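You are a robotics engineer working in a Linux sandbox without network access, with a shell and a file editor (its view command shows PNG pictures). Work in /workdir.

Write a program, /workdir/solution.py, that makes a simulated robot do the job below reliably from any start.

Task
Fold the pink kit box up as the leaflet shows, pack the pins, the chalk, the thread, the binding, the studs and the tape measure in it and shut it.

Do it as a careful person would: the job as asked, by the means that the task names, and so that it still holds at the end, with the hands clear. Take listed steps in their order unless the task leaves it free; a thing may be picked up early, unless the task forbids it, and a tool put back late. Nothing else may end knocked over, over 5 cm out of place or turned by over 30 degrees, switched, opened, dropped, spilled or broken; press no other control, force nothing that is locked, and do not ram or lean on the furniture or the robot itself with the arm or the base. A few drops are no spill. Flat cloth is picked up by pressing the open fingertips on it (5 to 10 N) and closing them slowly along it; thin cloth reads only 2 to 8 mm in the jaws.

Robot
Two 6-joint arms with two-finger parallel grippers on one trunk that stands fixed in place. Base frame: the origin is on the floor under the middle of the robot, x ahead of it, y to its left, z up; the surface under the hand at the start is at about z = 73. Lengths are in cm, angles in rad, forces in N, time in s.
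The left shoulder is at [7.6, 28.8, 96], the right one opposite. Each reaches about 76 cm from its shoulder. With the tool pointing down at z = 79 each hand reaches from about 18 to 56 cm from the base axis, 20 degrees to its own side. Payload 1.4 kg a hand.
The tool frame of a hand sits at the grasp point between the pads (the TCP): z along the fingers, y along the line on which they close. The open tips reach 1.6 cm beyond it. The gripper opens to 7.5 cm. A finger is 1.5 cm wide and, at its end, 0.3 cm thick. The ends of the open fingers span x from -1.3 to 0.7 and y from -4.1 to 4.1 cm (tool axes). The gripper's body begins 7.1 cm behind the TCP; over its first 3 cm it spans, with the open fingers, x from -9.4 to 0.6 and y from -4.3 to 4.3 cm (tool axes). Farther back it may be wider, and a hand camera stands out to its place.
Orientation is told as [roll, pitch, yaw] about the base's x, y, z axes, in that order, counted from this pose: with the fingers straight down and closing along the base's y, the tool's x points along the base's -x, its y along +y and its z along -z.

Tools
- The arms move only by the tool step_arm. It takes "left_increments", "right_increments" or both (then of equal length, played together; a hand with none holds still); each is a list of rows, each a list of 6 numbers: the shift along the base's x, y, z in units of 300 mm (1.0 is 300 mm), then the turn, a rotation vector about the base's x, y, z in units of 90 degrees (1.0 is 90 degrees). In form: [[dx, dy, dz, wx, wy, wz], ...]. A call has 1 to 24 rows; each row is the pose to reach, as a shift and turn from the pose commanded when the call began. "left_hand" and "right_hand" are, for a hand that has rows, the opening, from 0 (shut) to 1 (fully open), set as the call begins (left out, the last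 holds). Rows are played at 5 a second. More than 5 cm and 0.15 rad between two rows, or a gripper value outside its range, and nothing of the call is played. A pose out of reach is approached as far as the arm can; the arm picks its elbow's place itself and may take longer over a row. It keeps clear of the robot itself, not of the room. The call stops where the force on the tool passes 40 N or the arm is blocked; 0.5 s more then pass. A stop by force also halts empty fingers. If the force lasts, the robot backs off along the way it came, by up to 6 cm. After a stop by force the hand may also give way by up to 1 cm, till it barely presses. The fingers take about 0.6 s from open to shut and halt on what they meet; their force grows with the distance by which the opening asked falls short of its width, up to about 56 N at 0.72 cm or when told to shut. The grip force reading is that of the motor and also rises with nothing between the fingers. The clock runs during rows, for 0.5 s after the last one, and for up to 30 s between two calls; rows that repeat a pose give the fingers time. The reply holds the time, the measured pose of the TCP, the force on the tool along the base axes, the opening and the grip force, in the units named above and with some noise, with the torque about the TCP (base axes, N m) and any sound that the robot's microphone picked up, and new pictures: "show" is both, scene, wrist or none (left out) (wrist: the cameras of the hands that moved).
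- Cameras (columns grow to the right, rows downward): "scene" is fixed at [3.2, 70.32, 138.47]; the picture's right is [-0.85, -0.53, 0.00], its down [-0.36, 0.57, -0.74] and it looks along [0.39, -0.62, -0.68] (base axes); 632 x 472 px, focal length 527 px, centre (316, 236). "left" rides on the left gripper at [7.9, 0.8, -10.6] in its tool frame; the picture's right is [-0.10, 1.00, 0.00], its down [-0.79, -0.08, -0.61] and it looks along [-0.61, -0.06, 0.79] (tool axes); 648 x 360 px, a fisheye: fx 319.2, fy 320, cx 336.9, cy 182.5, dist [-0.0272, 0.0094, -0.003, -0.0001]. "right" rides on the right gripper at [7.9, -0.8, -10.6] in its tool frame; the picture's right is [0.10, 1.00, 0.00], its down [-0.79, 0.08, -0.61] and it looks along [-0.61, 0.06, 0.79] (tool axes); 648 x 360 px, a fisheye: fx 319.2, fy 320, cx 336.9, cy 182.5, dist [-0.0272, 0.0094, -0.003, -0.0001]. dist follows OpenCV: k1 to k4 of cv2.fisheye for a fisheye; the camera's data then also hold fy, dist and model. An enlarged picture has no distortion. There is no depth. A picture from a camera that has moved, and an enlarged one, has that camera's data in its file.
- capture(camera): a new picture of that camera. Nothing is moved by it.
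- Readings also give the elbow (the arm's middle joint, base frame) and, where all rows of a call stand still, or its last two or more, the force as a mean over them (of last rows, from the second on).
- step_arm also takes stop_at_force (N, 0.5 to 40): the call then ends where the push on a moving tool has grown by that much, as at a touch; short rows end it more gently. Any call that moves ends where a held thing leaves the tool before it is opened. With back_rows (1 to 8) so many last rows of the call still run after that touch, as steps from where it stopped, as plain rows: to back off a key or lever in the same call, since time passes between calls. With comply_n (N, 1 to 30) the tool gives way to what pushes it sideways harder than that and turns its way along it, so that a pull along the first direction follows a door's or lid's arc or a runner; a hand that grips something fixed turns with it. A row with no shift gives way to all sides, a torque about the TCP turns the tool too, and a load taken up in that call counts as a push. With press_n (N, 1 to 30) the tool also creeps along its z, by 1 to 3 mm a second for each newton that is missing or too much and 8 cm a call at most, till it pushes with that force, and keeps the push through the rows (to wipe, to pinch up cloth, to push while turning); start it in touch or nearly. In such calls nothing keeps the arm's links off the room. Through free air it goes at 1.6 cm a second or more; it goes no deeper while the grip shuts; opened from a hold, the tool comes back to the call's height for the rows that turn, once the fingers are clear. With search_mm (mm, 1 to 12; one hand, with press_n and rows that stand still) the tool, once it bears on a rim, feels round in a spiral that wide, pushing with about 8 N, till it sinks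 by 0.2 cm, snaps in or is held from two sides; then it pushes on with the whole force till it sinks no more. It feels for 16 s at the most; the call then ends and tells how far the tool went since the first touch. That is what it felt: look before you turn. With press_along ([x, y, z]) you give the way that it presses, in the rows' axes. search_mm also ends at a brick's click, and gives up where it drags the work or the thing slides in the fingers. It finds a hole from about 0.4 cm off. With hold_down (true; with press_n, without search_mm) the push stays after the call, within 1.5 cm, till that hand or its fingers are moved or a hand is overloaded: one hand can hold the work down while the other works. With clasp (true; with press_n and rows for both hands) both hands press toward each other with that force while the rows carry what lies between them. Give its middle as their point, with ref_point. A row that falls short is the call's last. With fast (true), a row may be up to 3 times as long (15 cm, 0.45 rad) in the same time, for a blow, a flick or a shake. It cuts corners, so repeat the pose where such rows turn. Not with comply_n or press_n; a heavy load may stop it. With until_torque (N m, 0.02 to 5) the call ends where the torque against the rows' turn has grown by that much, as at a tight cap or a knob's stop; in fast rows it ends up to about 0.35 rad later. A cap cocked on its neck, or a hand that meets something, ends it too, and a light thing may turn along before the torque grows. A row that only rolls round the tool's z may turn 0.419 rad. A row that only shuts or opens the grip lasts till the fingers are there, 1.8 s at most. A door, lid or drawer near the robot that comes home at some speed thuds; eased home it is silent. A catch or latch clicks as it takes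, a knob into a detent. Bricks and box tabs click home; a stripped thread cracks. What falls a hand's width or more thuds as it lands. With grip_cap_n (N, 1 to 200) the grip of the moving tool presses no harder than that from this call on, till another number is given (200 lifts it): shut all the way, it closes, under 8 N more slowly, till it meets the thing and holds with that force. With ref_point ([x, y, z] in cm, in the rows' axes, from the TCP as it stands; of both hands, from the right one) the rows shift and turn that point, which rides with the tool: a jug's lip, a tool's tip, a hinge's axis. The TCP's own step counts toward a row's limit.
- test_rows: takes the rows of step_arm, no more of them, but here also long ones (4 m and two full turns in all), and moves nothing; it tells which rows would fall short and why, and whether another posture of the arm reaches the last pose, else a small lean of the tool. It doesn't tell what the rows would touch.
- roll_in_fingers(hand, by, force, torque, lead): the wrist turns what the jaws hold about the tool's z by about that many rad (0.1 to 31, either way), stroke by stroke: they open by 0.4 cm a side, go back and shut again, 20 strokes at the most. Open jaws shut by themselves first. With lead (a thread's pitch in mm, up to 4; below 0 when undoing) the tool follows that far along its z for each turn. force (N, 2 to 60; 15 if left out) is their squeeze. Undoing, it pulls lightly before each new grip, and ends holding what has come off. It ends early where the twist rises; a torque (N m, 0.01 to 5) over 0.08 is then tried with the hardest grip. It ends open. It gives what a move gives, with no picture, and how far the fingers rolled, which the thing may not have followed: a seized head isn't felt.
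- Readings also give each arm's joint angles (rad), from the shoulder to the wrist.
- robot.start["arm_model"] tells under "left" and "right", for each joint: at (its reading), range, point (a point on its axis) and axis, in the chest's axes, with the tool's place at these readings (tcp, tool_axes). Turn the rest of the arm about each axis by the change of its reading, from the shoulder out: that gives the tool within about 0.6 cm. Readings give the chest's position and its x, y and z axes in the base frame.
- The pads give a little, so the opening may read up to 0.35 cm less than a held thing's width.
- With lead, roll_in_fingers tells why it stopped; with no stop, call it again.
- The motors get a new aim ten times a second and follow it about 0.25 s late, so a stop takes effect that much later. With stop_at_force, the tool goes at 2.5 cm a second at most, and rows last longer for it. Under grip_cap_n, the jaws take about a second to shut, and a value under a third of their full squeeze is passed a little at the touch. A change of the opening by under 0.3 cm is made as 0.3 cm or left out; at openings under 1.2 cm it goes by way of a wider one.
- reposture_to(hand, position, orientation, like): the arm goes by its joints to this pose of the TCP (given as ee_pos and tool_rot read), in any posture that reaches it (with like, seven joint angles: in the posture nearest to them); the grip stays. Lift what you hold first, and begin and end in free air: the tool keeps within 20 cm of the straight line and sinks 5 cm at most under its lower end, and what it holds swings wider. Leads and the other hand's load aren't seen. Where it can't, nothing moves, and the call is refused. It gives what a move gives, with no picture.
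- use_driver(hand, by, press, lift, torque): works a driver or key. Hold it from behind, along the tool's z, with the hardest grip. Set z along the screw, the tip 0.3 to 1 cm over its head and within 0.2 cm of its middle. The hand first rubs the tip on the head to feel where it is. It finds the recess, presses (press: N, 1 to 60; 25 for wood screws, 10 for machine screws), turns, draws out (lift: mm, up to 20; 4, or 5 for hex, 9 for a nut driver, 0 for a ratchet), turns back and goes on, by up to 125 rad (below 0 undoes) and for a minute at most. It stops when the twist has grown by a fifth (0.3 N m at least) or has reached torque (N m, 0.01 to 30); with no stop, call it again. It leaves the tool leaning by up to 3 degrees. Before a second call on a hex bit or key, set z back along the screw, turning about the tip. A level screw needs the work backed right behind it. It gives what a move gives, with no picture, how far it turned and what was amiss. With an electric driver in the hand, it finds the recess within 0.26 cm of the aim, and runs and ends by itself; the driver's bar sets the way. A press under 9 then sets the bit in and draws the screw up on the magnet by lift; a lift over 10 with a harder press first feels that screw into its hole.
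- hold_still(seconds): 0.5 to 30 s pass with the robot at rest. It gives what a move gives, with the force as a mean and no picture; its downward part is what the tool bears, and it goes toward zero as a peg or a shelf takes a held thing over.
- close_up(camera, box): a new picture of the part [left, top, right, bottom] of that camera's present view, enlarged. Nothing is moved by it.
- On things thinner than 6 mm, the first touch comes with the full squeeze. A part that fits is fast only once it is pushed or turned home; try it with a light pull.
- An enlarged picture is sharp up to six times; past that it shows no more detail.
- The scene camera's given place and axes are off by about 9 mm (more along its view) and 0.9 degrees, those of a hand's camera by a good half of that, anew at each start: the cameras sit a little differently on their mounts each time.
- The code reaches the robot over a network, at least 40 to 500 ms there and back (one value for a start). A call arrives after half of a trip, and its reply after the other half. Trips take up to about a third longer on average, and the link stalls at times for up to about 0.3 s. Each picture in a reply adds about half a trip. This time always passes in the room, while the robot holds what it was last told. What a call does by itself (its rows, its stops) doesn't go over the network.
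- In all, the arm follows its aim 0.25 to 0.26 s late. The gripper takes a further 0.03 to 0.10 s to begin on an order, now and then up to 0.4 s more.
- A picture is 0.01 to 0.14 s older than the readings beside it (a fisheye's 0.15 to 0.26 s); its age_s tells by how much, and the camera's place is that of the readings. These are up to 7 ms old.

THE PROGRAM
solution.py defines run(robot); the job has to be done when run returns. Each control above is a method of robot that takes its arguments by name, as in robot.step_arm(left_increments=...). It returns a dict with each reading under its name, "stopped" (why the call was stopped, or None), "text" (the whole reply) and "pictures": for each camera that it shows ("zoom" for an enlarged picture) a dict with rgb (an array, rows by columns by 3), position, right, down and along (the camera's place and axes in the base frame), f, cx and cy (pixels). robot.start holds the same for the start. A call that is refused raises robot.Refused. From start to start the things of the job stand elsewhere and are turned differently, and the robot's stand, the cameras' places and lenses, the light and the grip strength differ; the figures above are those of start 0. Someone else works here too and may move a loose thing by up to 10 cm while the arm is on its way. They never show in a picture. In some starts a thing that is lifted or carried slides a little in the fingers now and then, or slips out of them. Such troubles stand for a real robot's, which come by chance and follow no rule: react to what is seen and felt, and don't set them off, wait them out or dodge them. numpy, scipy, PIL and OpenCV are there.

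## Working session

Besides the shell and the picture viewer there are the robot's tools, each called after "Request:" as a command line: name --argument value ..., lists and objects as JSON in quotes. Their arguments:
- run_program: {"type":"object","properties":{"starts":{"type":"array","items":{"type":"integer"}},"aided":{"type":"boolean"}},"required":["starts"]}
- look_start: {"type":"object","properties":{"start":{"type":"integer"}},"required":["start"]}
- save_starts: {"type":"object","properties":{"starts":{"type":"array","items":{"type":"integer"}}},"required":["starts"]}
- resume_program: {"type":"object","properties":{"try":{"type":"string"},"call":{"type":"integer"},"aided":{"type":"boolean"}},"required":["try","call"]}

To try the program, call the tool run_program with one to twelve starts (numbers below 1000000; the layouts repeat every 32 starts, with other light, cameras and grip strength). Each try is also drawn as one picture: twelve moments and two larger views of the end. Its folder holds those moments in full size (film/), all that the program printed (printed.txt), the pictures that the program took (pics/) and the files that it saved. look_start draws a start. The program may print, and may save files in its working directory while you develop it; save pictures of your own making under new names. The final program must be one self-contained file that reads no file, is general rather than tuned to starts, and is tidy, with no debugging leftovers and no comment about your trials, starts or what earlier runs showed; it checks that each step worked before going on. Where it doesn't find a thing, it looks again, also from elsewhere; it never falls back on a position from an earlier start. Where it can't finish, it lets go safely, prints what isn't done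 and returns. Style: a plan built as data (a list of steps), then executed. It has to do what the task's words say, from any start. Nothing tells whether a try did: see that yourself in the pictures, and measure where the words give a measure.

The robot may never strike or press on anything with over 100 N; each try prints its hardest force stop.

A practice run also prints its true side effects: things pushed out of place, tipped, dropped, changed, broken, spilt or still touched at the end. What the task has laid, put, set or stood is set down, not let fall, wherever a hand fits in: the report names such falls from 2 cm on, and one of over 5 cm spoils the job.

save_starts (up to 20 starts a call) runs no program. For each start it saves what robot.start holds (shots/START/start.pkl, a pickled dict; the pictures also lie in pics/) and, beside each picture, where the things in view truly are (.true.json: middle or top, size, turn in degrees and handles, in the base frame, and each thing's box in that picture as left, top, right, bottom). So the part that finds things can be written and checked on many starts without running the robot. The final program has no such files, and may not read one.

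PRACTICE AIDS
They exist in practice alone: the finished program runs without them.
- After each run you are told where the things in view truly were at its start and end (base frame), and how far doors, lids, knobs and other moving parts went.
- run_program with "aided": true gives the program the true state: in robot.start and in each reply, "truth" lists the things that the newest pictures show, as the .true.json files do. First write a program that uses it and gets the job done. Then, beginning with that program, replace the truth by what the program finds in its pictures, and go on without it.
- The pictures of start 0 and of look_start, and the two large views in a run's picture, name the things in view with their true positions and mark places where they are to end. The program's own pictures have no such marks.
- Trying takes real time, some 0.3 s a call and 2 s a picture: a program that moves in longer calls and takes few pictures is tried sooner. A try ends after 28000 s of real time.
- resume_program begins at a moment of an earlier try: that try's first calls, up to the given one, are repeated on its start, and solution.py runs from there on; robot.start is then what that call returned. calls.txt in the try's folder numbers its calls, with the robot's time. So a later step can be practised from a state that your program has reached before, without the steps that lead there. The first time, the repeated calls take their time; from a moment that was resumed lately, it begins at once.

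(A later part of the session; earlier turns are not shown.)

View /tmp/packed.png

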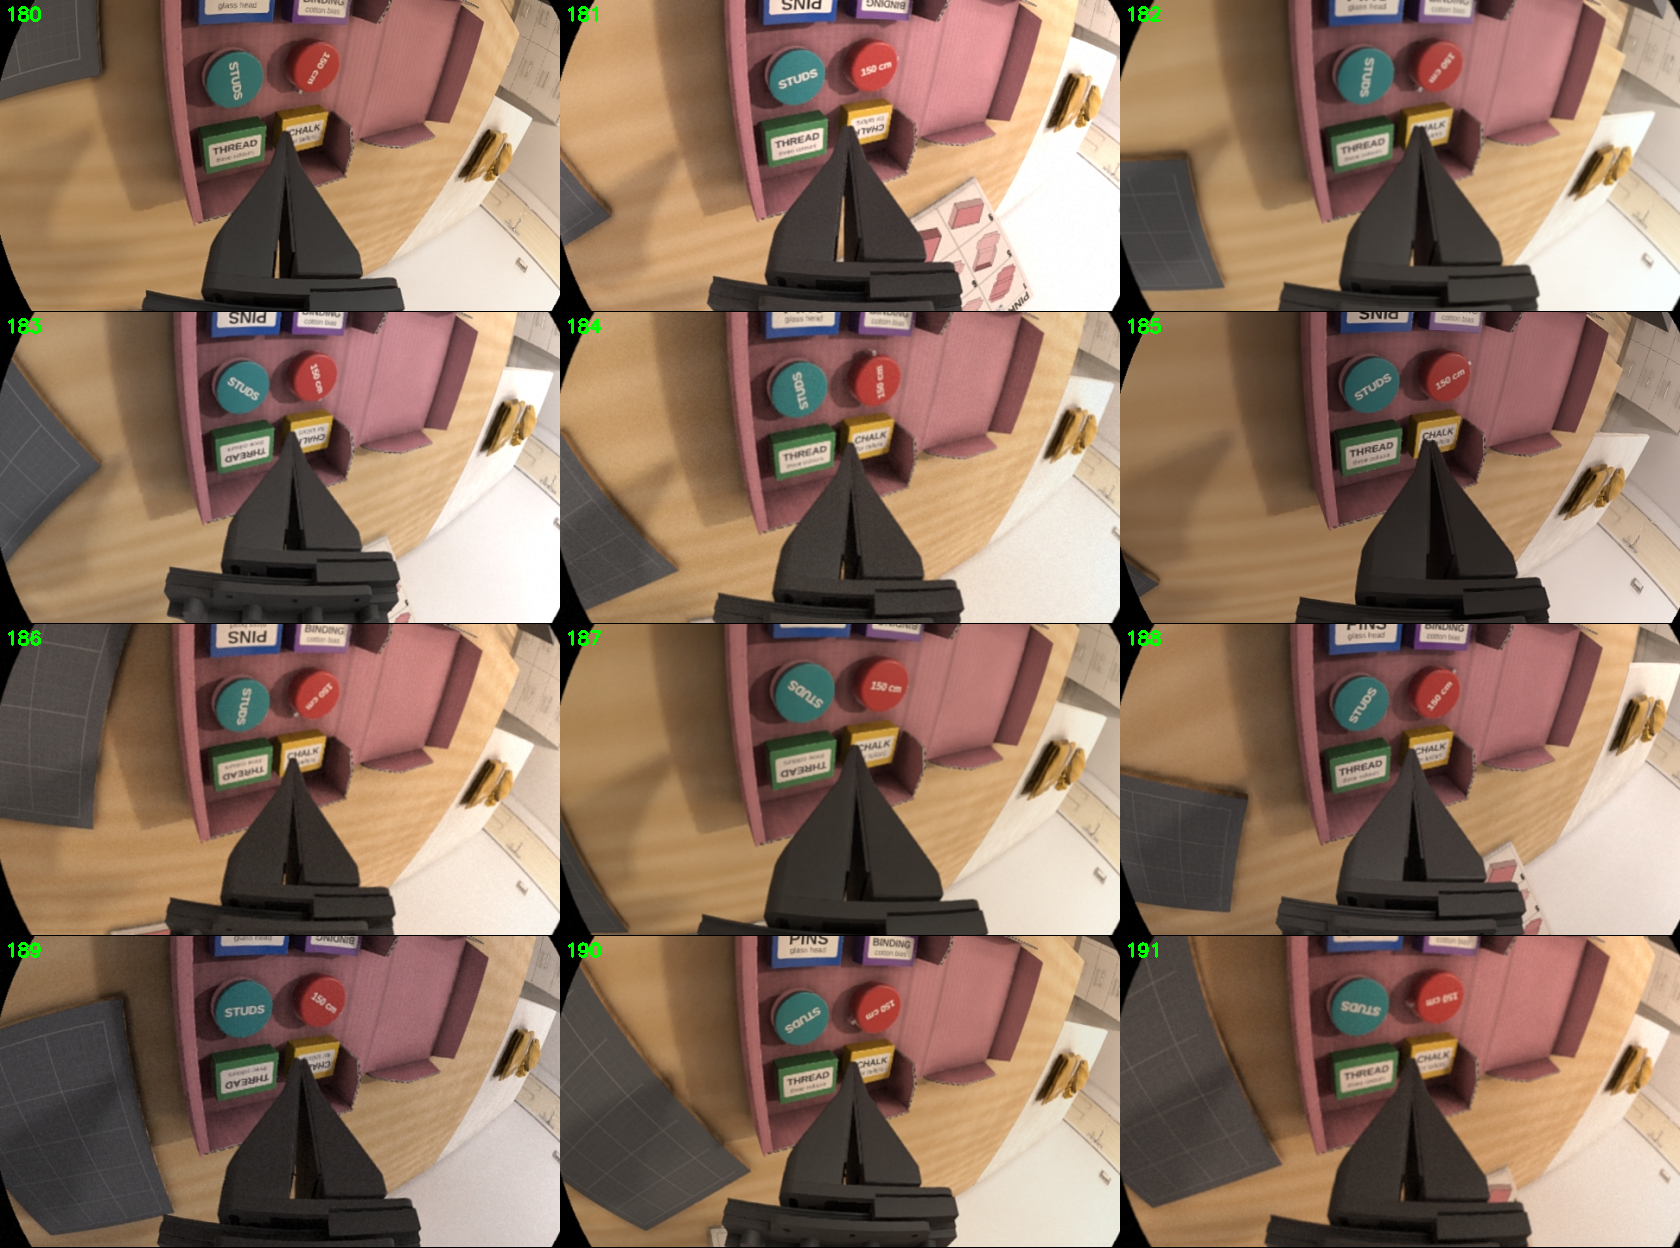

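View /tmp/shut.png

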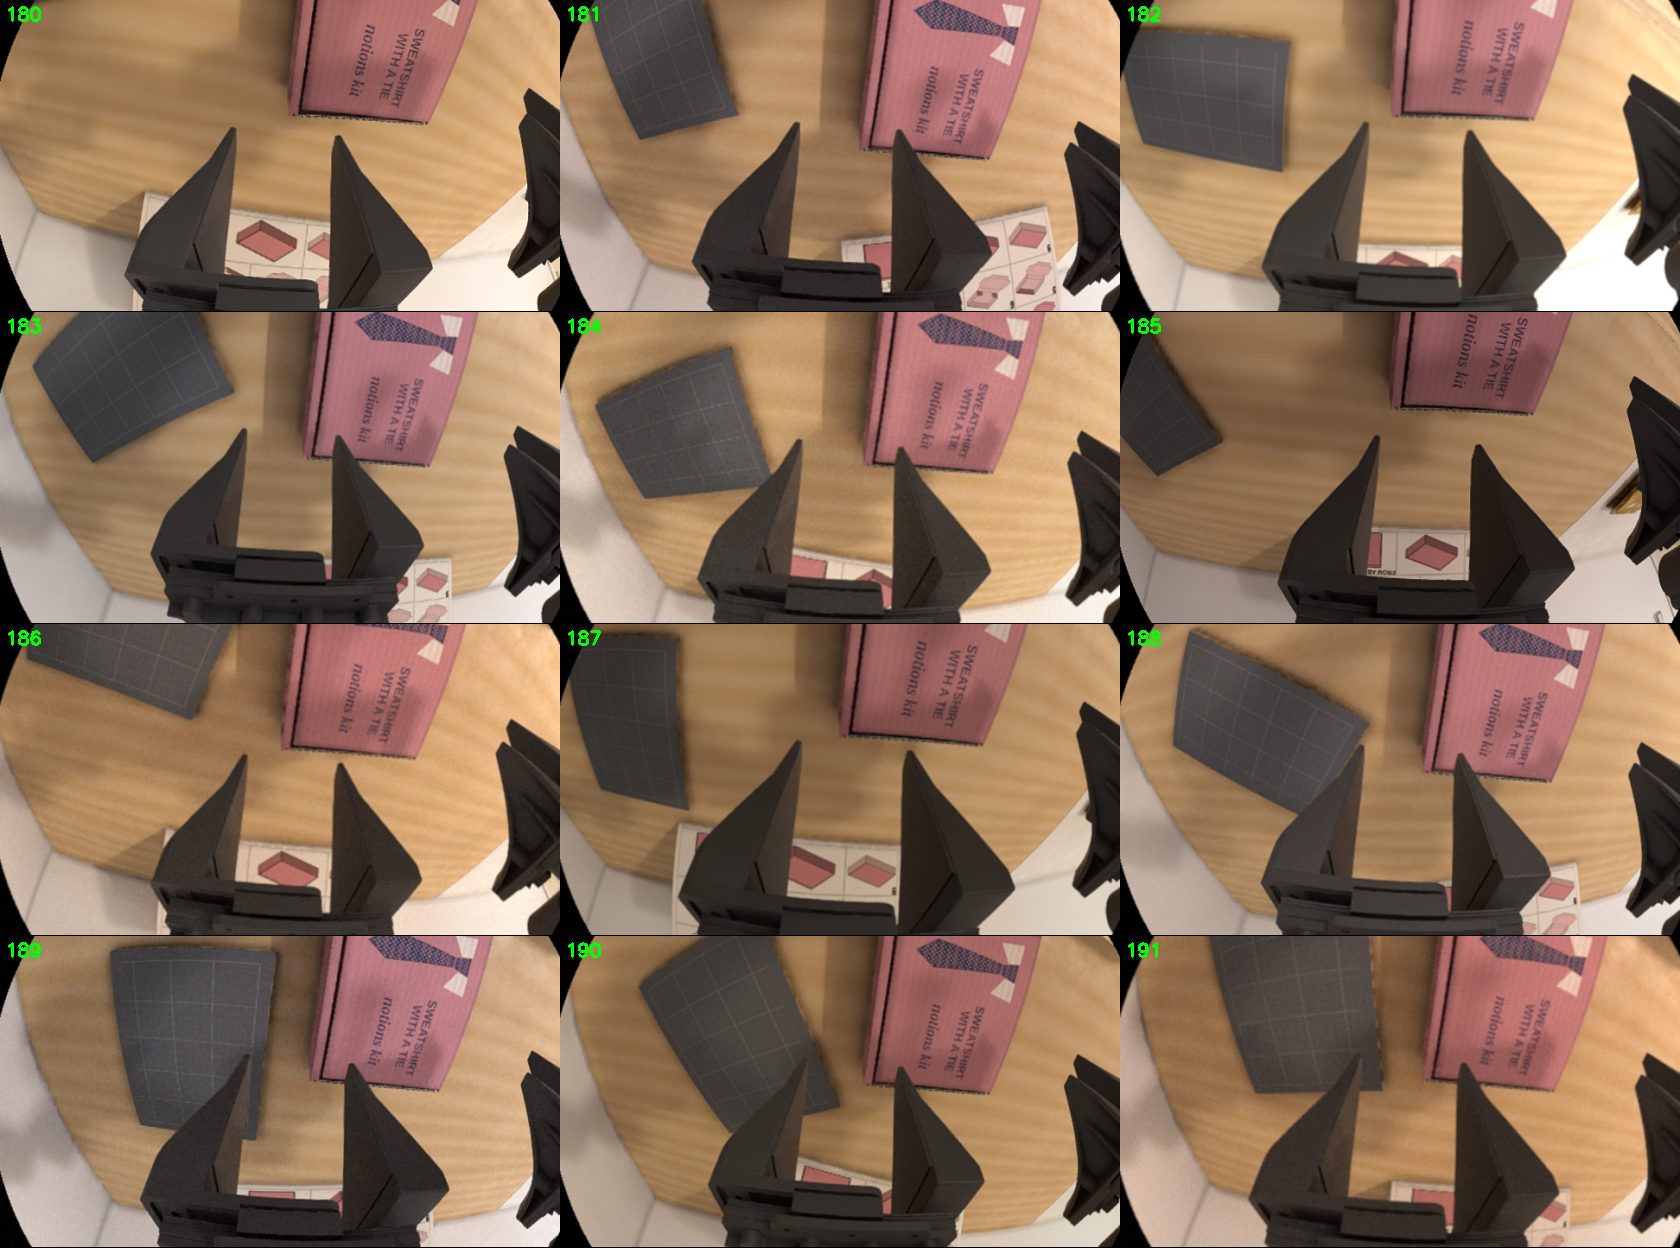

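```bash
cd /workdir && mkdir -p bak/098 && cp src/*.py src/*.sh bak/098/; cmp solution.py bak/final_123.py
```

```text
(no output)
```

Request:
run_program --starts '[192,193,195,197,198,199,200,201,202,203,226,260]'

```text
start 192: the program ran to its end; ended at 1621 s after 613 calls; force stops 0; side effects: none; picture: runs/124_start192/film.png
truly, at the start (base frame, cm): pink kit box middle [34.5, 25.1, 73.1], turned -103.0 degrees; pins middle [51.9, -34.0, 74.8], turned -156.0 degrees; pink kit box inside top [34.7, 25.1, 73.3], turned -103.0 degrees; chalk middle [39.8, -28.7, 74.7], turned -166.0 degrees; thread middle [45.9, -17.0, 74.8], turned -152.0 degrees; binding middle [36.8, -20.2, 74.8], turned -163.0 degrees; studs middle [42.9, -37.2, 74.8], turned -160.0 degrees; tape measure middle [48.7, -25.6, 74.8], turned -160.0 degrees; small work board middle [44.4, -27.1, 73.4], turned -160.0 degrees; pink kit box right side middle [31.7, 12.4, 73.1], turned to 0.0 degrees (shut 90.0, open 0.0); pink kit box right front ear middle [21.2, 14.7, 73.1], turned to -0.0 degrees (shut 90.0, open 0.0); pink kit box right back ear middle [42.0, 10.1, 73.1], turned to 0.0 degrees (shut 90.0, open 0.0); pink kit box front wall middle [24.2, 27.4, 73.1], turned to -0.0 degrees (shut 90.0, open 0.0); pink kit box wall top middle [21.5, 28.0, 73.1], turned to -0.0 degrees (shut 90.0, open 0.0); pink kit box inner wall middle [18.9, 28.6, 73.1], turned to -0.0 degrees (shut 90.0, open 0.0); pink kit box back wall middle [44.9, 22.9, 73.1], turned to -0.0 degrees (shut 90.0, open 0.0)
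truly, at the end (base frame, cm): pink kit box middle [32.0, 8.4, 73.1], turned -1.0 degrees; small work board middle [44.4, -27.1, 73.4], turned -160.0 degrees; pink kit box back wall middle [32.1, 16.6, 75.6], turned to 87.5 degrees (shut 90.0, open 0.0); pink kit box lid middle [32.0, 9.1, 77.8], turned to 93.6 degrees (shut 90.0, open 0.0); pink kit box right lid wing middle [42.1, 8.7, 75.9], turned to 92.7 degrees (shut 90.0, open 0.0); pink kit box right side middle [42.7, 8.2, 75.6], turned to 89.5 degrees (shut 90.0, open 0.0); pink kit box left back ear middle [24.2, 16.3, 75.6], turned to 89.6 degrees (shut 90.0, open 0.0); pink kit box left lid wing middle [21.9, 8.9, 75.9], turned to 92.9 degrees (shut 90.0, open 0.0); pink kit box wall top middle [31.9, 0.5, 78.0], turned to 80.9 degrees (shut 90.0, open 0.0); pink kit box left side middle [21.4, 8.5, 75.6], turned to 89.4 degrees (shut 90.0, open 0.0); pink kit box lid flap middle [31.9, 1.4, 75.7], turned to 86.1 degrees (shut 90.0, open 0.0); pink kit box inner wall middle [31.9, 0.9, 75.7], turned to 98.1 degrees (shut 90.0, open 0.0); pink kit box front wall middle [31.9, 0.2, 75.6], turned to 89.5 degrees (shut 90.0, open 0.0)
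truly, parts that move: pink kit box right side turns from 90 (shut) to 0 (open) degrees: 0 at the start, 0 to 144.1 on the way, 89.5 at the end; pink kit box right front ear turns from 90 (shut) to 0 (open) degrees: -0 at the start, -18.3 to 154.2 on the way, 89.6 at the end; pink kit box right back ear turns from 90 (shut) to 0 (open) degrees: 0 at the start, -18.6 to 154.4 on the way, 89.4 at the end; pink kit box front wall turns from 90 (shut) to 0 (open) degrees: -0 at the start, -0.2 to 90.7 on the way, 89.5 at the end; pink kit box wall top turns from 90 (shut) to 0 (open) degrees: -0 at the start, -1.2 to 82.1 on the way, 80.9 at the end; pink kit box inner wall turns from 90 (shut) to 0 (open) degrees: -0 at the start, -0.1 to 127.2 on the way, 98.1 at the end; pink kit box back wall turns from 90 (shut) to 0 (open) degrees: -0 at the start, -1.8 to 90.5 on the way, 87.5 at the end; pink kit box left back ear turns from 90 (shut) to 0 (open) degrees: 0 at the start, -20.5 to 146.6 on the way, 89.6 at the end
The box is folded, packed and shut.

start 193: the program ran to its end; ended at 1895 s after 628 calls; force stops 1, the hardest at 40 N; side effects: none; picture: runs/124_start193/film.png
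truly, at the start (base frame, cm): pink kit box middle [35.0, 8.5, 73.1], turned -21.0 degrees; pins middle [28.5, -37.2, 74.8], turned 121.0 degrees; pink kit box inside top [35.0, 8.6, 73.3], turned -21.0 degrees; chalk middle [32.2, -24.6, 74.7], turned 111.0 degrees; thread middle [44.6, -29.1, 74.8], turned 125.0 degrees; binding middle [40.2, -20.5, 74.8], turned 114.0 degrees; studs middle [24.2, -28.6, 74.8], turned 117.0 degrees; tape measure middle [36.4, -33.0, 74.8], turned 117.0 degrees; pink kit box front wall middle [31.2, -1.4, 73.1], turned to -0.0 degrees (shut 90.0, open 0.0); pink kit box wall top middle [30.2, -4.0, 73.1], turned to -0.0 degrees (shut 90.0, open 0.0); pink kit box inner wall middle [29.2, -6.5, 73.1], turned to -0.0 degrees (shut 90.0, open 0.0); pink kit box left front ear middle [18.9, 3.1, 73.1], turned to -0.0 degrees (shut 90.0, open 0.0); pink kit box left side middle [22.8, 13.1, 73.1], turned to 0.0 degrees (shut 90.0, open 0.0); pink kit box right front ear middle [43.3, -6.3, 73.1], turned to -0.0 degrees (shut 90.0, open 0.0); pink kit box right side middle [47.2, 3.8, 73.1], turned to 0.0 degrees (shut 90.0, open 0.0); pink kit box back wall middle [38.7, 18.3, 73.1], turned to -0.0 degrees (shut 90.0, open 0.0)
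truly, at the end (base frame, cm): pink kit box middle [36.0, 5.8, 73.1], turned 3.0 degrees; small work board middle [34.4, -28.8, 73.4], turned 117.0 degrees; pink kit box back wall middle [35.5, 14.0, 75.6], turned to 87.5 degrees (shut 90.0, open 0.0); pink kit box lid middle [35.9, 6.5, 77.7], turned to 94.3 degrees (shut 90.0, open 0.0); pink kit box left back ear middle [27.6, 13.1, 75.6], turned to 89.5 degrees (shut 90.0, open 0.0); pink kit box right lid wing middle [46.0, 6.8, 75.8], turned to 92.7 degrees (shut 90.0, open 0.0); pink kit box right side middle [46.6, 6.4, 75.6], turned to 90.1 degrees (shut 90.0, open 0.0); pink kit box wall top middle [36.4, -2.1, 78.0], turned to 83.9 degrees (shut 90.0, open 0.0); pink kit box front wall middle [36.4, -2.4, 75.6], turned to 89.4 degrees (shut 90.0, open 0.0); pink kit box left lid wing middle [25.8, 5.6, 75.8], turned to 92.1 degrees (shut 90.0, open 0.0); pink kit box inner wall middle [36.4, -1.7, 75.7], turned to 95.2 degrees (shut 90.0, open 0.0); pink kit box left side middle [25.3, 5.1, 75.6], turned to 89.6 degrees (shut 90.0, open 0.0)
truly, parts that move: pink kit box front wall turns from 90 (shut) to 0 (open) degrees: -0 at the start, -0.2 to 90.6 on the way, 89.4 at the end; pink kit box wall top turns from 90 (shut) to 0 (open) degrees: -0 at the start, -0.6 to 86.4 on the way, 83.9 at the end; pink kit box inner wall turns from 90 (shut) to 0 (open) degrees: -0 at the start, -0.1 to 127 on the way, 95.2 at the end; pink kit box left front ear turns from 90 (shut) to 0 (open) degrees: -0 at the start, -17.9 to 147 on the way, 89.6 at the end; pink kit box left side turns from 90 (shut) to 0 (open) degrees: 0 at the start, 0 to 143.9 on the way, 89.6 at the end; pink kit box right front ear turns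 from 90 (shut) to 0 (open) degrees: -0 at the start, -19.8 to 154.4 on the way, 89.6 at the end; pink kit box right side turns from 90 (shut) to 0 (open) degrees: 0 at the start, 0 to 144.7 on the way, 90.1 at the end; pink kit box back wall turns from 90 (shut) to 0 (open) degrees: -0 at the start, -1.5 to 90.5 on the way, 87.5 at the end
While lifting the right side: stopped in row 9 (left hand): the force on the tool passed its limit at 40 N (the readings are from after the stop); the commanded pose is now the measured one
The box is folded, packed and shut.

start 195: the program ran to its end; ended at 2123 s after 757 calls; force stops 0; side effects: none; picture: runs/124_start195/film.png
truly, at the start (base frame, cm): pink kit box middle [35.7, 22.5, 73.1], turned -50.0 degrees; pins middle [30.2, -7.3, 74.8], turned 30.0 degrees; pink kit box inside top [35.9, 22.6, 73.3], turned -50.0 degrees; chalk middle [42.8, -11.1, 74.7], turned 20.0 degrees; thread middle [38.2, -23.5, 74.8], turned 34.0 degrees; binding middle [46.8, -19.2, 74.8], turned 23.0 degrees; studs middle [38.8, -3.1, 74.8], turned 26.0 degrees; tape measure middle [34.4, -15.3, 74.8], turned 26.0 degrees; small work board middle [38.5, -13.3, 73.4], turned 26.0 degrees; pink kit box inner wall middle [23.4, 12.3, 73.1], turned to -0.0 degrees (shut 90.0, open 0.0); pink kit box wall top middle [25.5, 14.0, 73.1], turned to -0.0 degrees (shut 90.0, open 0.0); pink kit box front wall middle [27.6, 15.8, 73.1], turned to -0.0 degrees (shut 90.0, open 0.0); pink kit box right front ear middle [35.8, 5.6, 73.1], turned to -0.0 degrees (shut 90.0, open 0.0); pink kit box left front ear middle [19.1, 25.7, 73.1], turned to -0.0 degrees (shut 90.0, open 0.0); pink kit box right side middle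 [44.1, 12.5, 73.1], turned to 0.0 degrees (shut 90.0, open 0.0); pink kit box left side middle [27.4, 32.6, 73.1], turned to 0.0 degrees (shut 90.0, open 0.0)
truly, at the end (base frame, cm): pink kit box middle [32.1, 16.5, 73.1], turned 6.0 degrees; pink kit box lid middle [32.0, 17.2, 77.7], turned to 94.0 degrees (shut 90.0, open 0.0); pink kit box back wall middle [31.3, 24.8, 75.6], turned to 87.5 degrees (shut 90.0, open 0.0); pink kit box right side middle [42.7, 17.6, 75.6], turned to 90.3 degrees (shut 90.0, open 0.0); pink kit box left back ear middle [23.4, 23.6, 75.6], turned to 89.4 degrees (shut 90.0, open 0.0); pink kit box wall top middle [32.8, 8.7, 78.0], turned to 83.6 degrees (shut 90.0, open 0.0); small work board middle [38.5, -13.3, 73.4], turned 26.0 degrees; pink kit box inner wall middle [32.8, 9.1, 75.7], turned to 95.5 degrees (shut 90.0, open 0.0); pink kit box left lid wing middle [21.9, 16.0, 75.9], turned to 91.9 degrees (shut 90.0, open 0.0); pink kit box front wall middle [32.9, 8.4, 75.6], turned to 89.4 degrees (shut 90.0, open 0.0); pink kit box left side middle [21.5, 15.5, 75.6], turned to 89.5 degrees (shut 90.0, open 0.0)
truly, parts that move: pink kit box inner wall turns from 90 (shut) to 0 (open) degrees: -0 at the start, -0 to 126.8 on the way, 95.5 at the end; pink kit box wall top turns from 90 (shut) to 0 (open) degrees: -0 at the start, -1.7 to 86.4 on the way, 83.6 at the end; pink kit box front wall turns from 90 (shut) to 0 (open) degrees: -0 at the start, -0.2 to 90.7 on the way, 89.4 at the end; pink kit box right front ear turns from 90 (shut) to 0 (open) degrees: -0 at the start, -19.8 to 154.6 on the way, 89.6 at the end; pink kit box left front ear turns from 90 (shut) to 0 (open) degrees: -0 at the start,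 -17.3 to 147.1 on the way, 89.6 at the end; pink kit box right side turns from 90 (shut) to 0 (open) degrees: 0 at the start, 0 to 144.7 on the way, 90.3 at the end; pink kit box left side turns from 90 (shut) to 0 (open) degrees: 0 at the start, 0 to 143.7 on the way, 89.5 at the end; pink kit box back wall turns from 90 (shut) to 0 (open) degrees: -0 at the start, -1.3 to 90.5 on the way, 87.5 at the end
While folding the lid flap: the flap lies too flat
While packing the chalk: the chalk lay elsewhere
The box is folded, packed and shut.

start 197: the program ran to its end; ended at 1838 s after 746 calls; force stops 1, the hardest at 40 N; side effects: none; picture: runs/124_start197/film.png
truly, at the start (base frame, cm): pink kit box middle [32.2, 27.2, 73.1], turned -19.0 degrees; pins middle [26.8, -24.7, 74.8], turned 100.0 degrees; pink kit box inside top [32.3, 27.3, 73.3], turned -19.0 degrees; chalk middle [34.7, -14.2, 74.7], turned 90.0 degrees; thread middle [44.7, -22.8, 74.8], turned 104.0 degrees; binding middle [43.7, -13.2, 74.8], turned 93.0 degrees; studs middle [25.8, -15.2, 74.8], turned 96.0 degrees; tape measure middle [35.7, -23.5, 74.8], turned 96.0 degrees; pink kit box inner wall middle [27.1, 12.0, 73.1], turned to -0.0 degrees (shut 90.0, open 0.0); pink kit box wall top middle [27.9, 14.6, 73.1], turned to -0.0 degrees (shut 90.0, open 0.0); pink kit box front wall middle [28.8, 17.2, 73.1], turned to -0.0 degrees (shut 90.0, open 0.0); pink kit box right front ear middle [41.1, 12.8, 73.1], turned to -0.0 degrees (shut 90.0, open 0.0); small work board middle [35.2, -19.0, 73.4], turned 96.0 degrees; pink kit box left front ear middle [16.4, 21.2, 73.1], turned to -0.0 degrees (shut 90.0, open 0.0); pink kit box right side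 middle [44.6, 23.0, 73.1], turned to 0.0 degrees (shut 90.0, open 0.0); pink kit box left side middle [19.9, 31.4, 73.1], turned to 0.0 degrees (shut 90.0, open 0.0)
truly, at the end (base frame, cm): pink kit box middle [31.1, 12.4, 73.1], turned 1.0 degrees; pink kit box back wall middle [31.0, 20.6, 75.6], turned to 87.5 degrees (shut 90.0, open 0.0); pink kit box lid middle [31.1, 13.1, 77.8], turned to 93.8 degrees (shut 90.0, open 0.0); pink kit box right lid wing middle [41.2, 13.0, 75.9], turned to 92.5 degrees (shut 90.0, open 0.0); pink kit box right side middle [41.8, 12.6, 75.6], turned to 90.1 degrees (shut 90.0, open 0.0); small work board middle [35.3, -19.0, 73.4], turned 96.0 degrees; pink kit box left back ear middle [23.0, 20.0, 75.6], turned to 89.4 degrees (shut 90.0, open 0.0); pink kit box wall top middle [31.3, 4.5, 78.0], turned to 81.2 degrees (shut 90.0, open 0.0); pink kit box left lid wing middle [21.0, 12.6, 75.9], turned to 92.1 degrees (shut 90.0, open 0.0); pink kit box left side middle [20.5, 12.1, 75.6], turned to 89.8 degrees (shut 90.0, open 0.0); pink kit box inner wall middle [31.3, 4.9, 75.7], turned to 97.9 degrees (shut 90.0, open 0.0); pink kit box front wall middle [31.3, 4.2, 75.6], turned to 89.5 degrees (shut 90.0, open 0.0)
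truly, parts that move: pink kit box inner wall turns from 90 (shut) to 0 (open) degrees: -0 at the start, -0.2 to 129.3 on the way, 97.9 at the end; pink kit box wall top turns from 90 (shut) to 0 (open) degrees: -0 at the start, -1.6 to 83.1 on the way, 81.2 at the end; pink kit box front wall turns from 90 (shut) to 0 (open) degrees: -0 at the start, -0.3 to 90.6 on the way, 89.5 at the end; pink kit box right front ear turns from 90 (shut) to 0 (open) degrees: -0 at the start, -20.1 to 153.9 on the way, 89.6 at the end; pink kit box left front ear turns from 90 (shut) to 0 (open) degrees: -0 at the start, -18.6 to 148.2 on the way, 89.6 at the end; pink kit box right side turns from 90 (shut) to 0 (open) degrees: 0 at the start, 0 to 144.8 on the way, 90.1 at the end; pink kit box left side turns from 90 (shut) to 0 (open) degrees: 0 at the start, 0 to 144.2 on the way, 89.8 at the end; pink kit box right back ear turns from 90 (shut) to 0 (open) degrees: 0 at the start, -20.5 to 145.7 on the way, 89.4 at the end
While folding the lid flap: the flap lies too flat
While packing the pins: stopped in row 6 (right hand): the force on the tool passed its limit at 40 N (the readings are from after the stop); the commanded pose is now the measured one
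While packing the pins: the pins slipped out
The box is folded, packed and shut.

start 198: the program ran to its end; ended at 1882 s after 744 calls; force stops 1, the hardest at 40 N; side effects: none; picture: runs/124_start198/film.png
truly, at the start (base frame, cm): pink kit box middle [33.5, 21.8, 73.1], turned -94.0 degrees; pins middle [47.3, -28.2, 74.8], turned 178.0 degrees; pink kit box inside top [33.7, 21.7, 73.3], turned -94.0 degrees; chalk middle [38.7, -18.2, 74.7], turned 168.0 degrees; thread middle [49.3, -10.3, 74.8], turned -178.0 degrees; binding middle [39.7, -9.3, 74.8], turned 171.0 degrees; studs middle [37.7, -27.1, 74.8], turned 174.0 degrees; tape measure middle [48.1, -19.3, 74.8], turned 174.0 degrees; small work board middle [43.5, -18.7, 73.4], turned 174.0 degrees; pink kit box right side middle [32.6, 8.7, 73.1], turned to 0.0 degrees (shut 90.0, open 0.0); pink kit box right front ear middle [21.9, 9.5, 73.1], turned to -0.0 degrees (shut 90.0, open 0.0); pink kit box right back ear middle [43.1, 8.0, 73.1], turned to 0.0 degrees (shut 90.0, open 0.0); pink kit box front wall middle [23.0, 22.5, 73.1], turned to -0.0 degrees (shut 90.0, open 0.0); pink kit box back wall middle [44.1, 21.0, 73.1], turned to -0.0 degrees (shut 90.0, open 0.0); pink kit box wall top middle [20.2, 22.7, 73.1], turned to -0.0 degrees (shut 90.0, open 0.0); pink kit box inner wall middle [17.6, 22.9, 73.1], turned to -0.0 degrees (shut 90.0, open 0.0)
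truly, at the end (base frame, cm): pink kit box lid middle [31.1, 16.4, 77.7], turned to 94.3 degrees (shut 90.0, open 0.0); pink kit box back wall middle [30.5, 24.0, 75.6], turned to 87.5 degrees (shut 90.0, open 0.0); pink kit box right side middle [41.8, 16.5, 75.6], turned to 89.6 degrees (shut 90.0, open 0.0); small work board middle [43.5, -18.7, 73.4], turned 174.0 degrees; pink kit box left back ear middle [22.6, 23.0, 75.6], turned to 89.4 degrees (shut 90.0, open 0.0); pink kit box wall top middle [31.7, 7.9, 78.0], turned to 81.1 degrees (shut 90.0, open 0.0); pink kit box inner wall middle [31.6, 8.3, 75.7], turned to 98.0 degrees (shut 90.0, open 0.0); pink kit box left lid wing middle [21.0, 15.5, 75.8], turned to 92.1 degrees (shut 90.0, open 0.0); pink kit box front wall middle [31.7, 7.6, 75.6], turned to 89.5 degrees (shut 90.0, open 0.0); pink kit box left side middle [20.5, 15.0, 75.6], turned to 89.6 degrees (shut 90.0, open 0.0)
truly, parts that move: pink kit box right side turns from 90 (shut) to 0 (open) degrees: 0 at the start, 0 to 144 on the way, 89.6 at the end; pink kit box right front ear turns from 90 (shut) to 0 (open) degrees: -0 at the start, -18 to 154.8 on the way, 89.6 at the end; pink kit box right back ear turns from 90 (shut) to 0 (open) degrees: 0 at the start, -18.3 to 154.5 on the way, 89.4 at the end; pink kit box front wall turns from 90 (shut) to 0 (open) degrees: -0 at the start, -0.2 to 90.6 on the way, 89.5 at the end; pink kit box back wall turns from 90 (shut) to 0 (open) degrees: -0 at the start, -0.5 to 90.5 on the way, 87.5 at the end; pink kit box wall top turns from 90 (shut) to 0 (open) degrees: -0 at the start, -0 to 82.5 on the way, 81.1 at the end; pink kit box inner wall turns from 90 (shut) to 0 (open) degrees: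 -0 at the start, -0.2 to 125.4 on the way, 98 at the end; pink kit box left back ear turns from 90 (shut) to 0 (open) degrees: 0 at the start, -16.6 to 146 on the way, 89.4 at the end
While lifting the left side: stopped in row 9 (left hand): the force on the tool passed its limit at 40 N (the readings are from after the stop); the commanded pose is now the measured one
While folding the lid flap: the flap lies too flat
The box is folded, packed and shut.

start 199: the program ran to its end; ended at 1668 s after 647 calls; force stops 0; side effects: none; picture: runs/124_start199/film.png
truly, at the start (base frame, cm): pink kit box middle [29.8, 8.8, 73.1], turned -71.0 degrees; pins middle [30.0, -22.8, 74.8], turned 62.0 degrees; pink kit box inside top [29.9, 8.8, 73.3], turned -71.0 degrees; chalk middle [42.7, -19.3, 74.7], turned 52.0 degrees; thread middle [45.4, -32.2, 74.8], turned 66.0 degrees; binding middle [50.4, -24.0, 74.8], turned 55.0 degrees; studs middle [35.1, -14.6, 74.8], turned 58.0 degrees; tape measure middle [37.8, -27.3, 74.8], turned 58.0 degrees; pink kit box right side middle [34.0, -3.6, 73.1], turned to 0.0 degrees (shut 90.0, open 0.0); pink kit box right front ear middle [23.9, -7.1, 73.1], turned to -0.0 degrees (shut 90.0, open 0.0); pink kit box front wall middle [19.8, 5.3, 73.1], turned to -0.0 degrees (shut 90.0, open 0.0); pink kit box wall top middle [17.2, 4.4, 73.1], turned to -0.0 degrees (shut 90.0, open 0.0); pink kit box inner wall middle [14.7, 3.5, 73.1], turned to -0.0 degrees (shut 90.0, open 0.0); pink kit box right back ear middle [44.0, -0.1, 73.1], turned to 0.0 degrees (shut 90.0, open 0.0); pink kit box back wall middle [39.8, 12.2, 73.1], turned to -0.0 degrees (shut 90.0, open 0.0); pink kit box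 left side middle [25.5, 21.1, 73.1], turned to 0.0 degrees (shut 90.0, open 0.0)
truly, at the end (base frame, cm): pink kit box middle [33.7, 6.9, 73.1], turned 3.0 degrees; small work board middle [40.2, -23.4, 73.4], turned 58.0 degrees; pink kit box back wall middle [33.2, 15.1, 75.6], turned to 87.5 degrees (shut 90.0, open 0.0); pink kit box lid middle [33.7, 7.6, 77.7], turned to 94.3 degrees (shut 90.0, open 0.0); pink kit box left back ear middle [25.3, 14.2, 75.6], turned to 89.6 degrees (shut 90.0, open 0.0); pink kit box right lid wing middle [43.8, 7.9, 75.9], turned to 92.6 degrees (shut 90.0, open 0.0); pink kit box right side middle [44.4, 7.5, 75.6], turned to 89.7 degrees (shut 90.0, open 0.0); pink kit box wall top middle [34.2, -1.0, 78.0], turned to 81.0 degrees (shut 90.0, open 0.0); pink kit box left lid wing middle [23.6, 6.8, 75.9], turned to 92.1 degrees (shut 90.0, open 0.0); pink kit box left side middle [23.1, 6.3, 75.6], turned to 89.5 degrees (shut 90.0, open 0.0); pink kit box front wall middle [34.2, -1.3, 75.6], turned to 89.5 degrees (shut 90.0, open 0.0); pink kit box inner wall middle [34.1, -0.6, 75.7], turned to 98.1 degrees (shut 90.0, open 0.0)
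truly, parts that move: pink kit box right side turns from 90 (shut) to 0 (open) degrees: 0 at the start, 0 to 144.4 on the way, 89.7 at the end; pink kit box right front ear turns from 90 (shut) to 0 (open) degrees: -0 at the start, -19 to 154 on the way, 89.6 at the end; pink kit box front wall turns from 90 (shut) to 0 (open) degrees: -0 at the start, -0.2 to 90.6 on the way, 89.5 at the end; pink kit box wall top turns from 90 (shut) to 0 (open) degrees: -0 at the start, -0.8 to 82.1 on the way, 81 at the end; pink kit box inner wall turns from 90 (shut) to 0 (open) degrees: -0 at the start, -0 to 127.3 on the way, 98.1 at the end; pink kit box right back ear turns from 90 (shut) to 0 (open) degrees: 0 at the start, -19.4 to 154.4 on the way, 89.4 at the end; pink kit box back wall turns from 90 (shut) to 0 (open) degrees: -0 at the start, -1.5 to 90.5 on the way, 87.5 at the end; pink kit box left side turns from 90 (shut) to 0 (open) degrees: 0 at the start, 0 to 144.4 on the way, 89.5 at the end
The box is folded, packed and shut.

start 200: the program ran to its end; ended at 1798 s after 721 calls; force stops 0; side effects: none; picture: runs/124_start200/film.png
truly, at the start (base frame, cm): pink kit box middle [36.0, 25.1, 73.1], turned 16.0 degrees; pins middle [38.5, -30.1, 74.8], turned 114.0 degrees; pink kit box inside top [36.0, 25.3, 73.3], turned 16.0 degrees; chalk middle [43.7, -18.0, 74.7], turned 104.0 degrees; thread middle [55.4, -24.0, 74.8], turned 118.0 degrees; binding middle [52.2, -15.0, 74.8], turned 107.0 degrees; studs middle [35.2, -21.0, 74.8], turned 110.0 degrees; tape measure middle [46.9, -26.9, 74.8], turned 110.0 degrees; small work board middle [45.3, -22.5, 73.4], turned 110.0 degrees; pink kit box left front ear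 middle [26.5, 11.1, 73.1], turned to -0.0 degrees (shut 90.0, open 0.0); pink kit box left side middle [23.5, 21.4, 73.1], turned to 0.0 degrees (shut 90.0, open 0.0); pink kit box wall top middle [39.8, 12.3, 73.1], turned to -0.0 degrees (shut 90.0, open 0.0); pink kit box inner wall middle [40.5, 9.8, 73.1], turned to -0.0 degrees (shut 90.0, open 0.0); pink kit box front wall middle [39.0, 15.0, 73.1], turned to -0.0 degrees (shut 90.0, open 0.0); pink kit box left back ear middle [20.5, 31.5, 73.1], turned to 0.0 degrees (shut 90.0, open 0.0); pink kit box right front ear middle [51.6, 18.5, 73.1], turned to -0.0 degrees (shut 90.0, open 0.0)
truly, at the end (base frame, cm): pink kit box middle [35.4, 6.7, 73.1], turned -1.0 degrees; pink kit box back wall middle [35.6, 15.0, 75.6], turned to 87.4 degrees (shut 90.0, open 0.0); small work board middle [45.3, -22.5, 73.4], turned 110.0 degrees; pink kit box left back ear middle [27.6, 14.7, 75.6], turned to 89.4 degrees (shut 90.0, open 0.0); pink kit box lid middle [35.5, 7.4, 77.9], turned to 93.2 degrees (shut 90.0, open 0.0); pink kit box right lid wing middle [45.6, 7.0, 76.0], turned to 92.1 degrees (shut 90.0, open 0.0); pink kit box right side middle [46.1, 6.6, 75.6], turned to 89.3 degrees (shut 90.0, open 0.0); pink kit box left lid wing middle [25.3, 7.3, 76.0], turned to 92.1 degrees (shut 90.0, open 0.0); pink kit box wall top middle [35.3, -1.1, 78.0], turned to 85.0 degrees (shut 90.0, open 0.0); pink kit box left side middle [24.8, 6.9, 75.6], turned to 89.6 degrees (shut 90.0, open 0.0); pink kit box front wall middle [35.3, -1.5, 75.6], turned to 89.4 degrees (shut 90.0, open 0.0); pink kit box inner wall middle [35.3, -0.8, 75.7], turned to 94.1 degrees (shut 90.0, open 0.0); pink kit box lid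 flap middle [35.3, -0.3, 75.8], turned to 86.5 degrees (shut 90.0, open 0.0)
truly, parts that move: pink kit box left front ear turns from 90 (shut) to 0 (open) degrees: -0 at the start, -18.1 to 147.7 on the way, 89.6 at the end; pink kit box left side turns from 90 (shut) to 0 (open) degrees: 0 at the start, 0 to 144 on the way, 89.6 at the end; pink kit box wall top turns from 90 (shut) to 0 (open) degrees: -0 at the start, -1.2 to 86.7 on the way, 85 at the end; pink kit box inner wall turns from 90 (shut) to 0 (open) degrees: -0 at the start, -0.2 to 126.5 on the way, 94.1 at the end; pink kit box front wall turns from 90 (shut) to 0 (open) degrees: -0 at the start, -0.4 to 90.6 on the way, 89.4 at the end; pink kit box left back ear turns from 90 (shut) to 0 (open) degrees: 0 at the start, -18.5 to 145.3 on the way, 89.4 at the end; pink kit box right front ear turns from 90 (shut) to 0 (open) degrees: -0 at the start, -22.9 to 154.2 on the way, 89.6 at the end; pink kit box right side turns from 90 (shut) to 0 (open) degrees: 0 at the start, 0 to 145.8 on the way, 89.3 at the end
While folding the lid flap: the flap lies too flat
The box is folded, packed and shut.

start 201: the program ran to its end; ended at 1695 s after 698 calls; force stops 0; side effects: none; picture: runs/124_start201/film.png
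truly, at the start (base frame, cm): pink kit box middle [37.7, 15.1, 73.1], turned -76.0 degrees; pins middle [48.2, -16.6, 74.8], turned -49.0 degrees; pink kit box inside top [37.9, 15.1, 73.3], turned -76.0 degrees; chalk middle [46.8, -29.6, 74.7], turned -59.0 degrees; thread middle [33.8, -27.3, 74.8], turned -45.0 degrees; binding middle [39.6, -35.0, 74.8], turned -56.0 degrees; studs middle [54.0, -24.3, 74.8], turned -53.0 degrees; tape measure middle [41.1, -22.1, 74.8], turned -53.0 degrees; pink kit box right front ear middle [30.6, -0.2, 73.1], turned to -0.0 degrees (shut 90.0, open 0.0); pink kit box wall top middle [24.8, 11.8, 73.1], turned to -0.0 degrees (shut 90.0, open 0.0); pink kit box inner wall middle [22.2, 11.1, 73.1], turned to -0.0 degrees (shut 90.0, open 0.0); pink kit box front wall middle [27.5, 12.5, 73.1], turned to -0.0 degrees (shut 90.0, open 0.0); pink kit box right side middle [41.0, 2.4, 73.1], turned to 0.0 degrees (shut 90.0, open 0.0); small work board middle [43.9, -25.8, 73.4], turned -53.0 degrees; pink kit box left front ear middle [24.1, 25.1, 73.1], turned to -0.0 degrees (shut 90.0, open 0.0); pink kit box right back ear middle [51.2, 5.0, 73.1], turned to 0.0 degrees (shut 90.0, open 0.0)
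truly, at the end (base frame, cm): pink kit box middle [31.6, 15.8, 73.1], turned 5.0 degrees; pink kit box back wall middle [30.8, 24.0, 75.6], turned to 87.8 degrees (shut 90.0, open 0.0); pink kit box lid middle [31.5, 16.5, 77.8], turned to 93.5 degrees (shut 90.0, open 0.0); pink kit box right lid wing middle [41.6, 17.1, 75.9], turned to 92.6 degrees (shut 90.0, open 0.0); pink kit box right side middle [42.2, 16.7, 75.6], turned to 90.2 degrees (shut 90.0, open 0.0); small work board middle [43.9, -25.8, 73.4], turned -53.0 degrees; pink kit box left back ear middle [22.9, 22.9, 75.6], turned to 89.4 degrees (shut 90.0, open 0.0); pink kit box wall top middle [32.2, 8.0, 78.0], turned to 82.6 degrees (shut 90.0, open 0.0); pink kit box inner wall middle [32.2, 8.3, 75.7], turned to 96.5 degrees (shut 90.0, open 0.0); pink kit box left lid wing middle [21.4, 15.3, 75.9], turned to 92.2 degrees (shut 90.0, open 0.0); pink kit box front wall middle [32.3, 7.6, 75.6], turned to 89.4 degrees (shut 90.0, open 0.0); pink kit box left side middle [20.9, 14.9, 75.6], turned to 89.4 degrees (shut 90.0, open 0.0)
truly, parts that move: pink kit box right front ear turns from 90 (shut) to 0 (open) degrees: -0 at the start, -20.3 to 154.4 on the way, 89.6 at the end; pink kit box wall top turns from 90 (shut) to 0 (open) degrees: -0 at the start, -1.2 to 83.7 on the way, 82.6 at the end; pink kit box inner wall turns from 90 (shut) to 0 (open) degrees: -0 at the start, -0 to 127.4 on the way, 96.5 at the end; pink kit box front wall turns from 90 (shut) to 0 (open) degrees: -0 at the start, -0.3 to 90.6 on the way, 89.4 at the end; pink kit box right side turns from 90 (shut) to 0 (open) degrees: 0 at the start, 0 to 144.9 on the way, 90.2 at the end; pink kit box left front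 ear turns from 90 (shut) to 0 (open) degrees: -0 at the start, -14.5 to 147.4 on the way, 89.6 at the end; pink kit box right back ear turns from 90 (shut) to 0 (open) degrees: 0 at the start, -20.7 to 154.2 on the way, 89.5 at the end; pink kit box left back ear turns from 90 (shut) to 0 (open) degrees: 0 at the start, -14.8 to 147.3 on the way, 89.4 at the end
The box is folded, packed and shut.

start 202: the program ran to its end; ended at 2040 s after 762 calls; force stops 0; side effects: none; picture: runs/124_start202/film.png
truly, at the start (base frame, cm): pink kit box middle [41.5, 18.7, 73.1], turned -75.0 degrees; pins middle [55.8, -4.3, 74.8], turned -77.0 degrees; pink kit box inside top [41.7, 18.7, 73.3], turned -75.0 degrees; chalk middle [48.5, -15.2, 74.7], turned -87.0 degrees; thread middle [38.0, -7.3, 74.8], turned -73.0 degrees; binding middle [39.6, -16.7, 74.8], turned -84.0 degrees; studs middle [57.4, -13.7, 74.8], turned -81.0 degrees; tape measure middle [46.9, -6.0, 74.8], turned -81.0 degrees; pink kit box front wall middle [31.3, 15.9, 73.1], turned to -0.0 degrees (shut 90.0, open 0.0); pink kit box wall top middle [28.7, 15.2, 73.1], turned to -0.0 degrees (shut 90.0, open 0.0); pink kit box inner wall middle [26.1, 14.5, 73.1], turned to -0.0 degrees (shut 90.0, open 0.0); pink kit box right front ear middle [34.6, 3.3, 73.1], turned to -0.0 degrees (shut 90.0, open 0.0); pink kit box right side middle [44.9, 6.1, 73.1], turned to 0.0 degrees (shut 90.0, open 0.0); pink kit box left front ear middle [27.7, 28.5, 73.1], turned to -0.0 degrees (shut 90.0, open 0.0); pink kit box left side middle [38.1, 31.3, 73.1], turned to 0.0 degrees (shut 90.0, open 0.0); pink kit box back wall middle [51.7, 21.4, 73.1], turned to -0.0 degrees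 (shut 90.0, open 0.0)
truly, at the end (base frame, cm): pink kit box middle [30.0, 10.0, 73.1], turned -5.0 degrees; pink kit box back wall middle [30.7, 18.2, 75.6], turned to 87.5 degrees (shut 90.0, open 0.0); pink kit box lid middle [30.0, 10.7, 77.8], turned to 93.9 degrees (shut 90.0, open 0.0); pink kit box right lid wing middle [40.1, 9.6, 75.9], turned to 92.5 degrees (shut 90.0, open 0.0); pink kit box left back ear middle [22.7, 18.5, 75.6], turned to 89.4 degrees (shut 90.0, open 0.0); pink kit box right side middle [40.6, 9.1, 75.6], turned to 89.7 degrees (shut 90.0, open 0.0); small work board middle [47.7, -10.5, 73.4], turned -80.0 degrees; pink kit box left lid wing middle [19.9, 11.3, 75.9], turned to 91.7 degrees (shut 90.0, open 0.0); pink kit box wall top middle [29.3, 2.2, 78.0], turned to 83.7 degrees (shut 90.0, open 0.0); pink kit box left side middle [19.3, 10.9, 75.6], turned to 89.5 degrees (shut 90.0, open 0.0); pink kit box inner wall middle [29.3, 2.6, 75.7], turned to 95.4 degrees (shut 90.0, open 0.0); pink kit box front wall middle [29.3, 1.9, 75.6], turned to 89.4 degrees (shut 90.0, open 0.0)
truly, parts that move: pink kit box front wall turns from 90 (shut) to 0 (open) degrees: -0 at the start, -0.3 to 90.6 on the way, 89.4 at the end; pink kit box wall top turns from 90 (shut) to 0 (open) degrees: -0 at the start, -1.7 to 86 on the way, 83.7 at the end; pink kit box inner wall turns from 90 (shut) to 0 (open) degrees: -0 at the start, -0.2 to 128.2 on the way, 95.4 at the end; pink kit box right front ear turns from 90 (shut) to 0 (open) degrees: -0 at the start, -20.1 to 154.4 on the way, 89.6 at the end; pink kit box right side turns from 90 (shut) to 0 (open) degrees: 0 at the start, 0 to 144.8 on the way, 89.7 at the end; pink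 kit box left front ear turns from 90 (shut) to 0 (open) degrees: -0 at the start, -16.5 to 147.4 on the way, 89.6 at the end; pink kit box left side turns from 90 (shut) to 0 (open) degrees: 0 at the start, 0 to 143.4 on the way, 89.5 at the end; pink kit box back wall turns from 90 (shut) to 0 (open) degrees: -0 at the start, -0.9 to 90.5 on the way, 87.5 at the end
While packing the pins: the pins lay elsewhere
While packing the chalk: the chalk slipped out
While packing the studs: the studs lay elsewhere
The box is folded, packed and shut.

start 203: the program ran to its end; ended at 1972 s after 734 calls; force stops 0; side effects: none; picture: runs/124_start203/film.png
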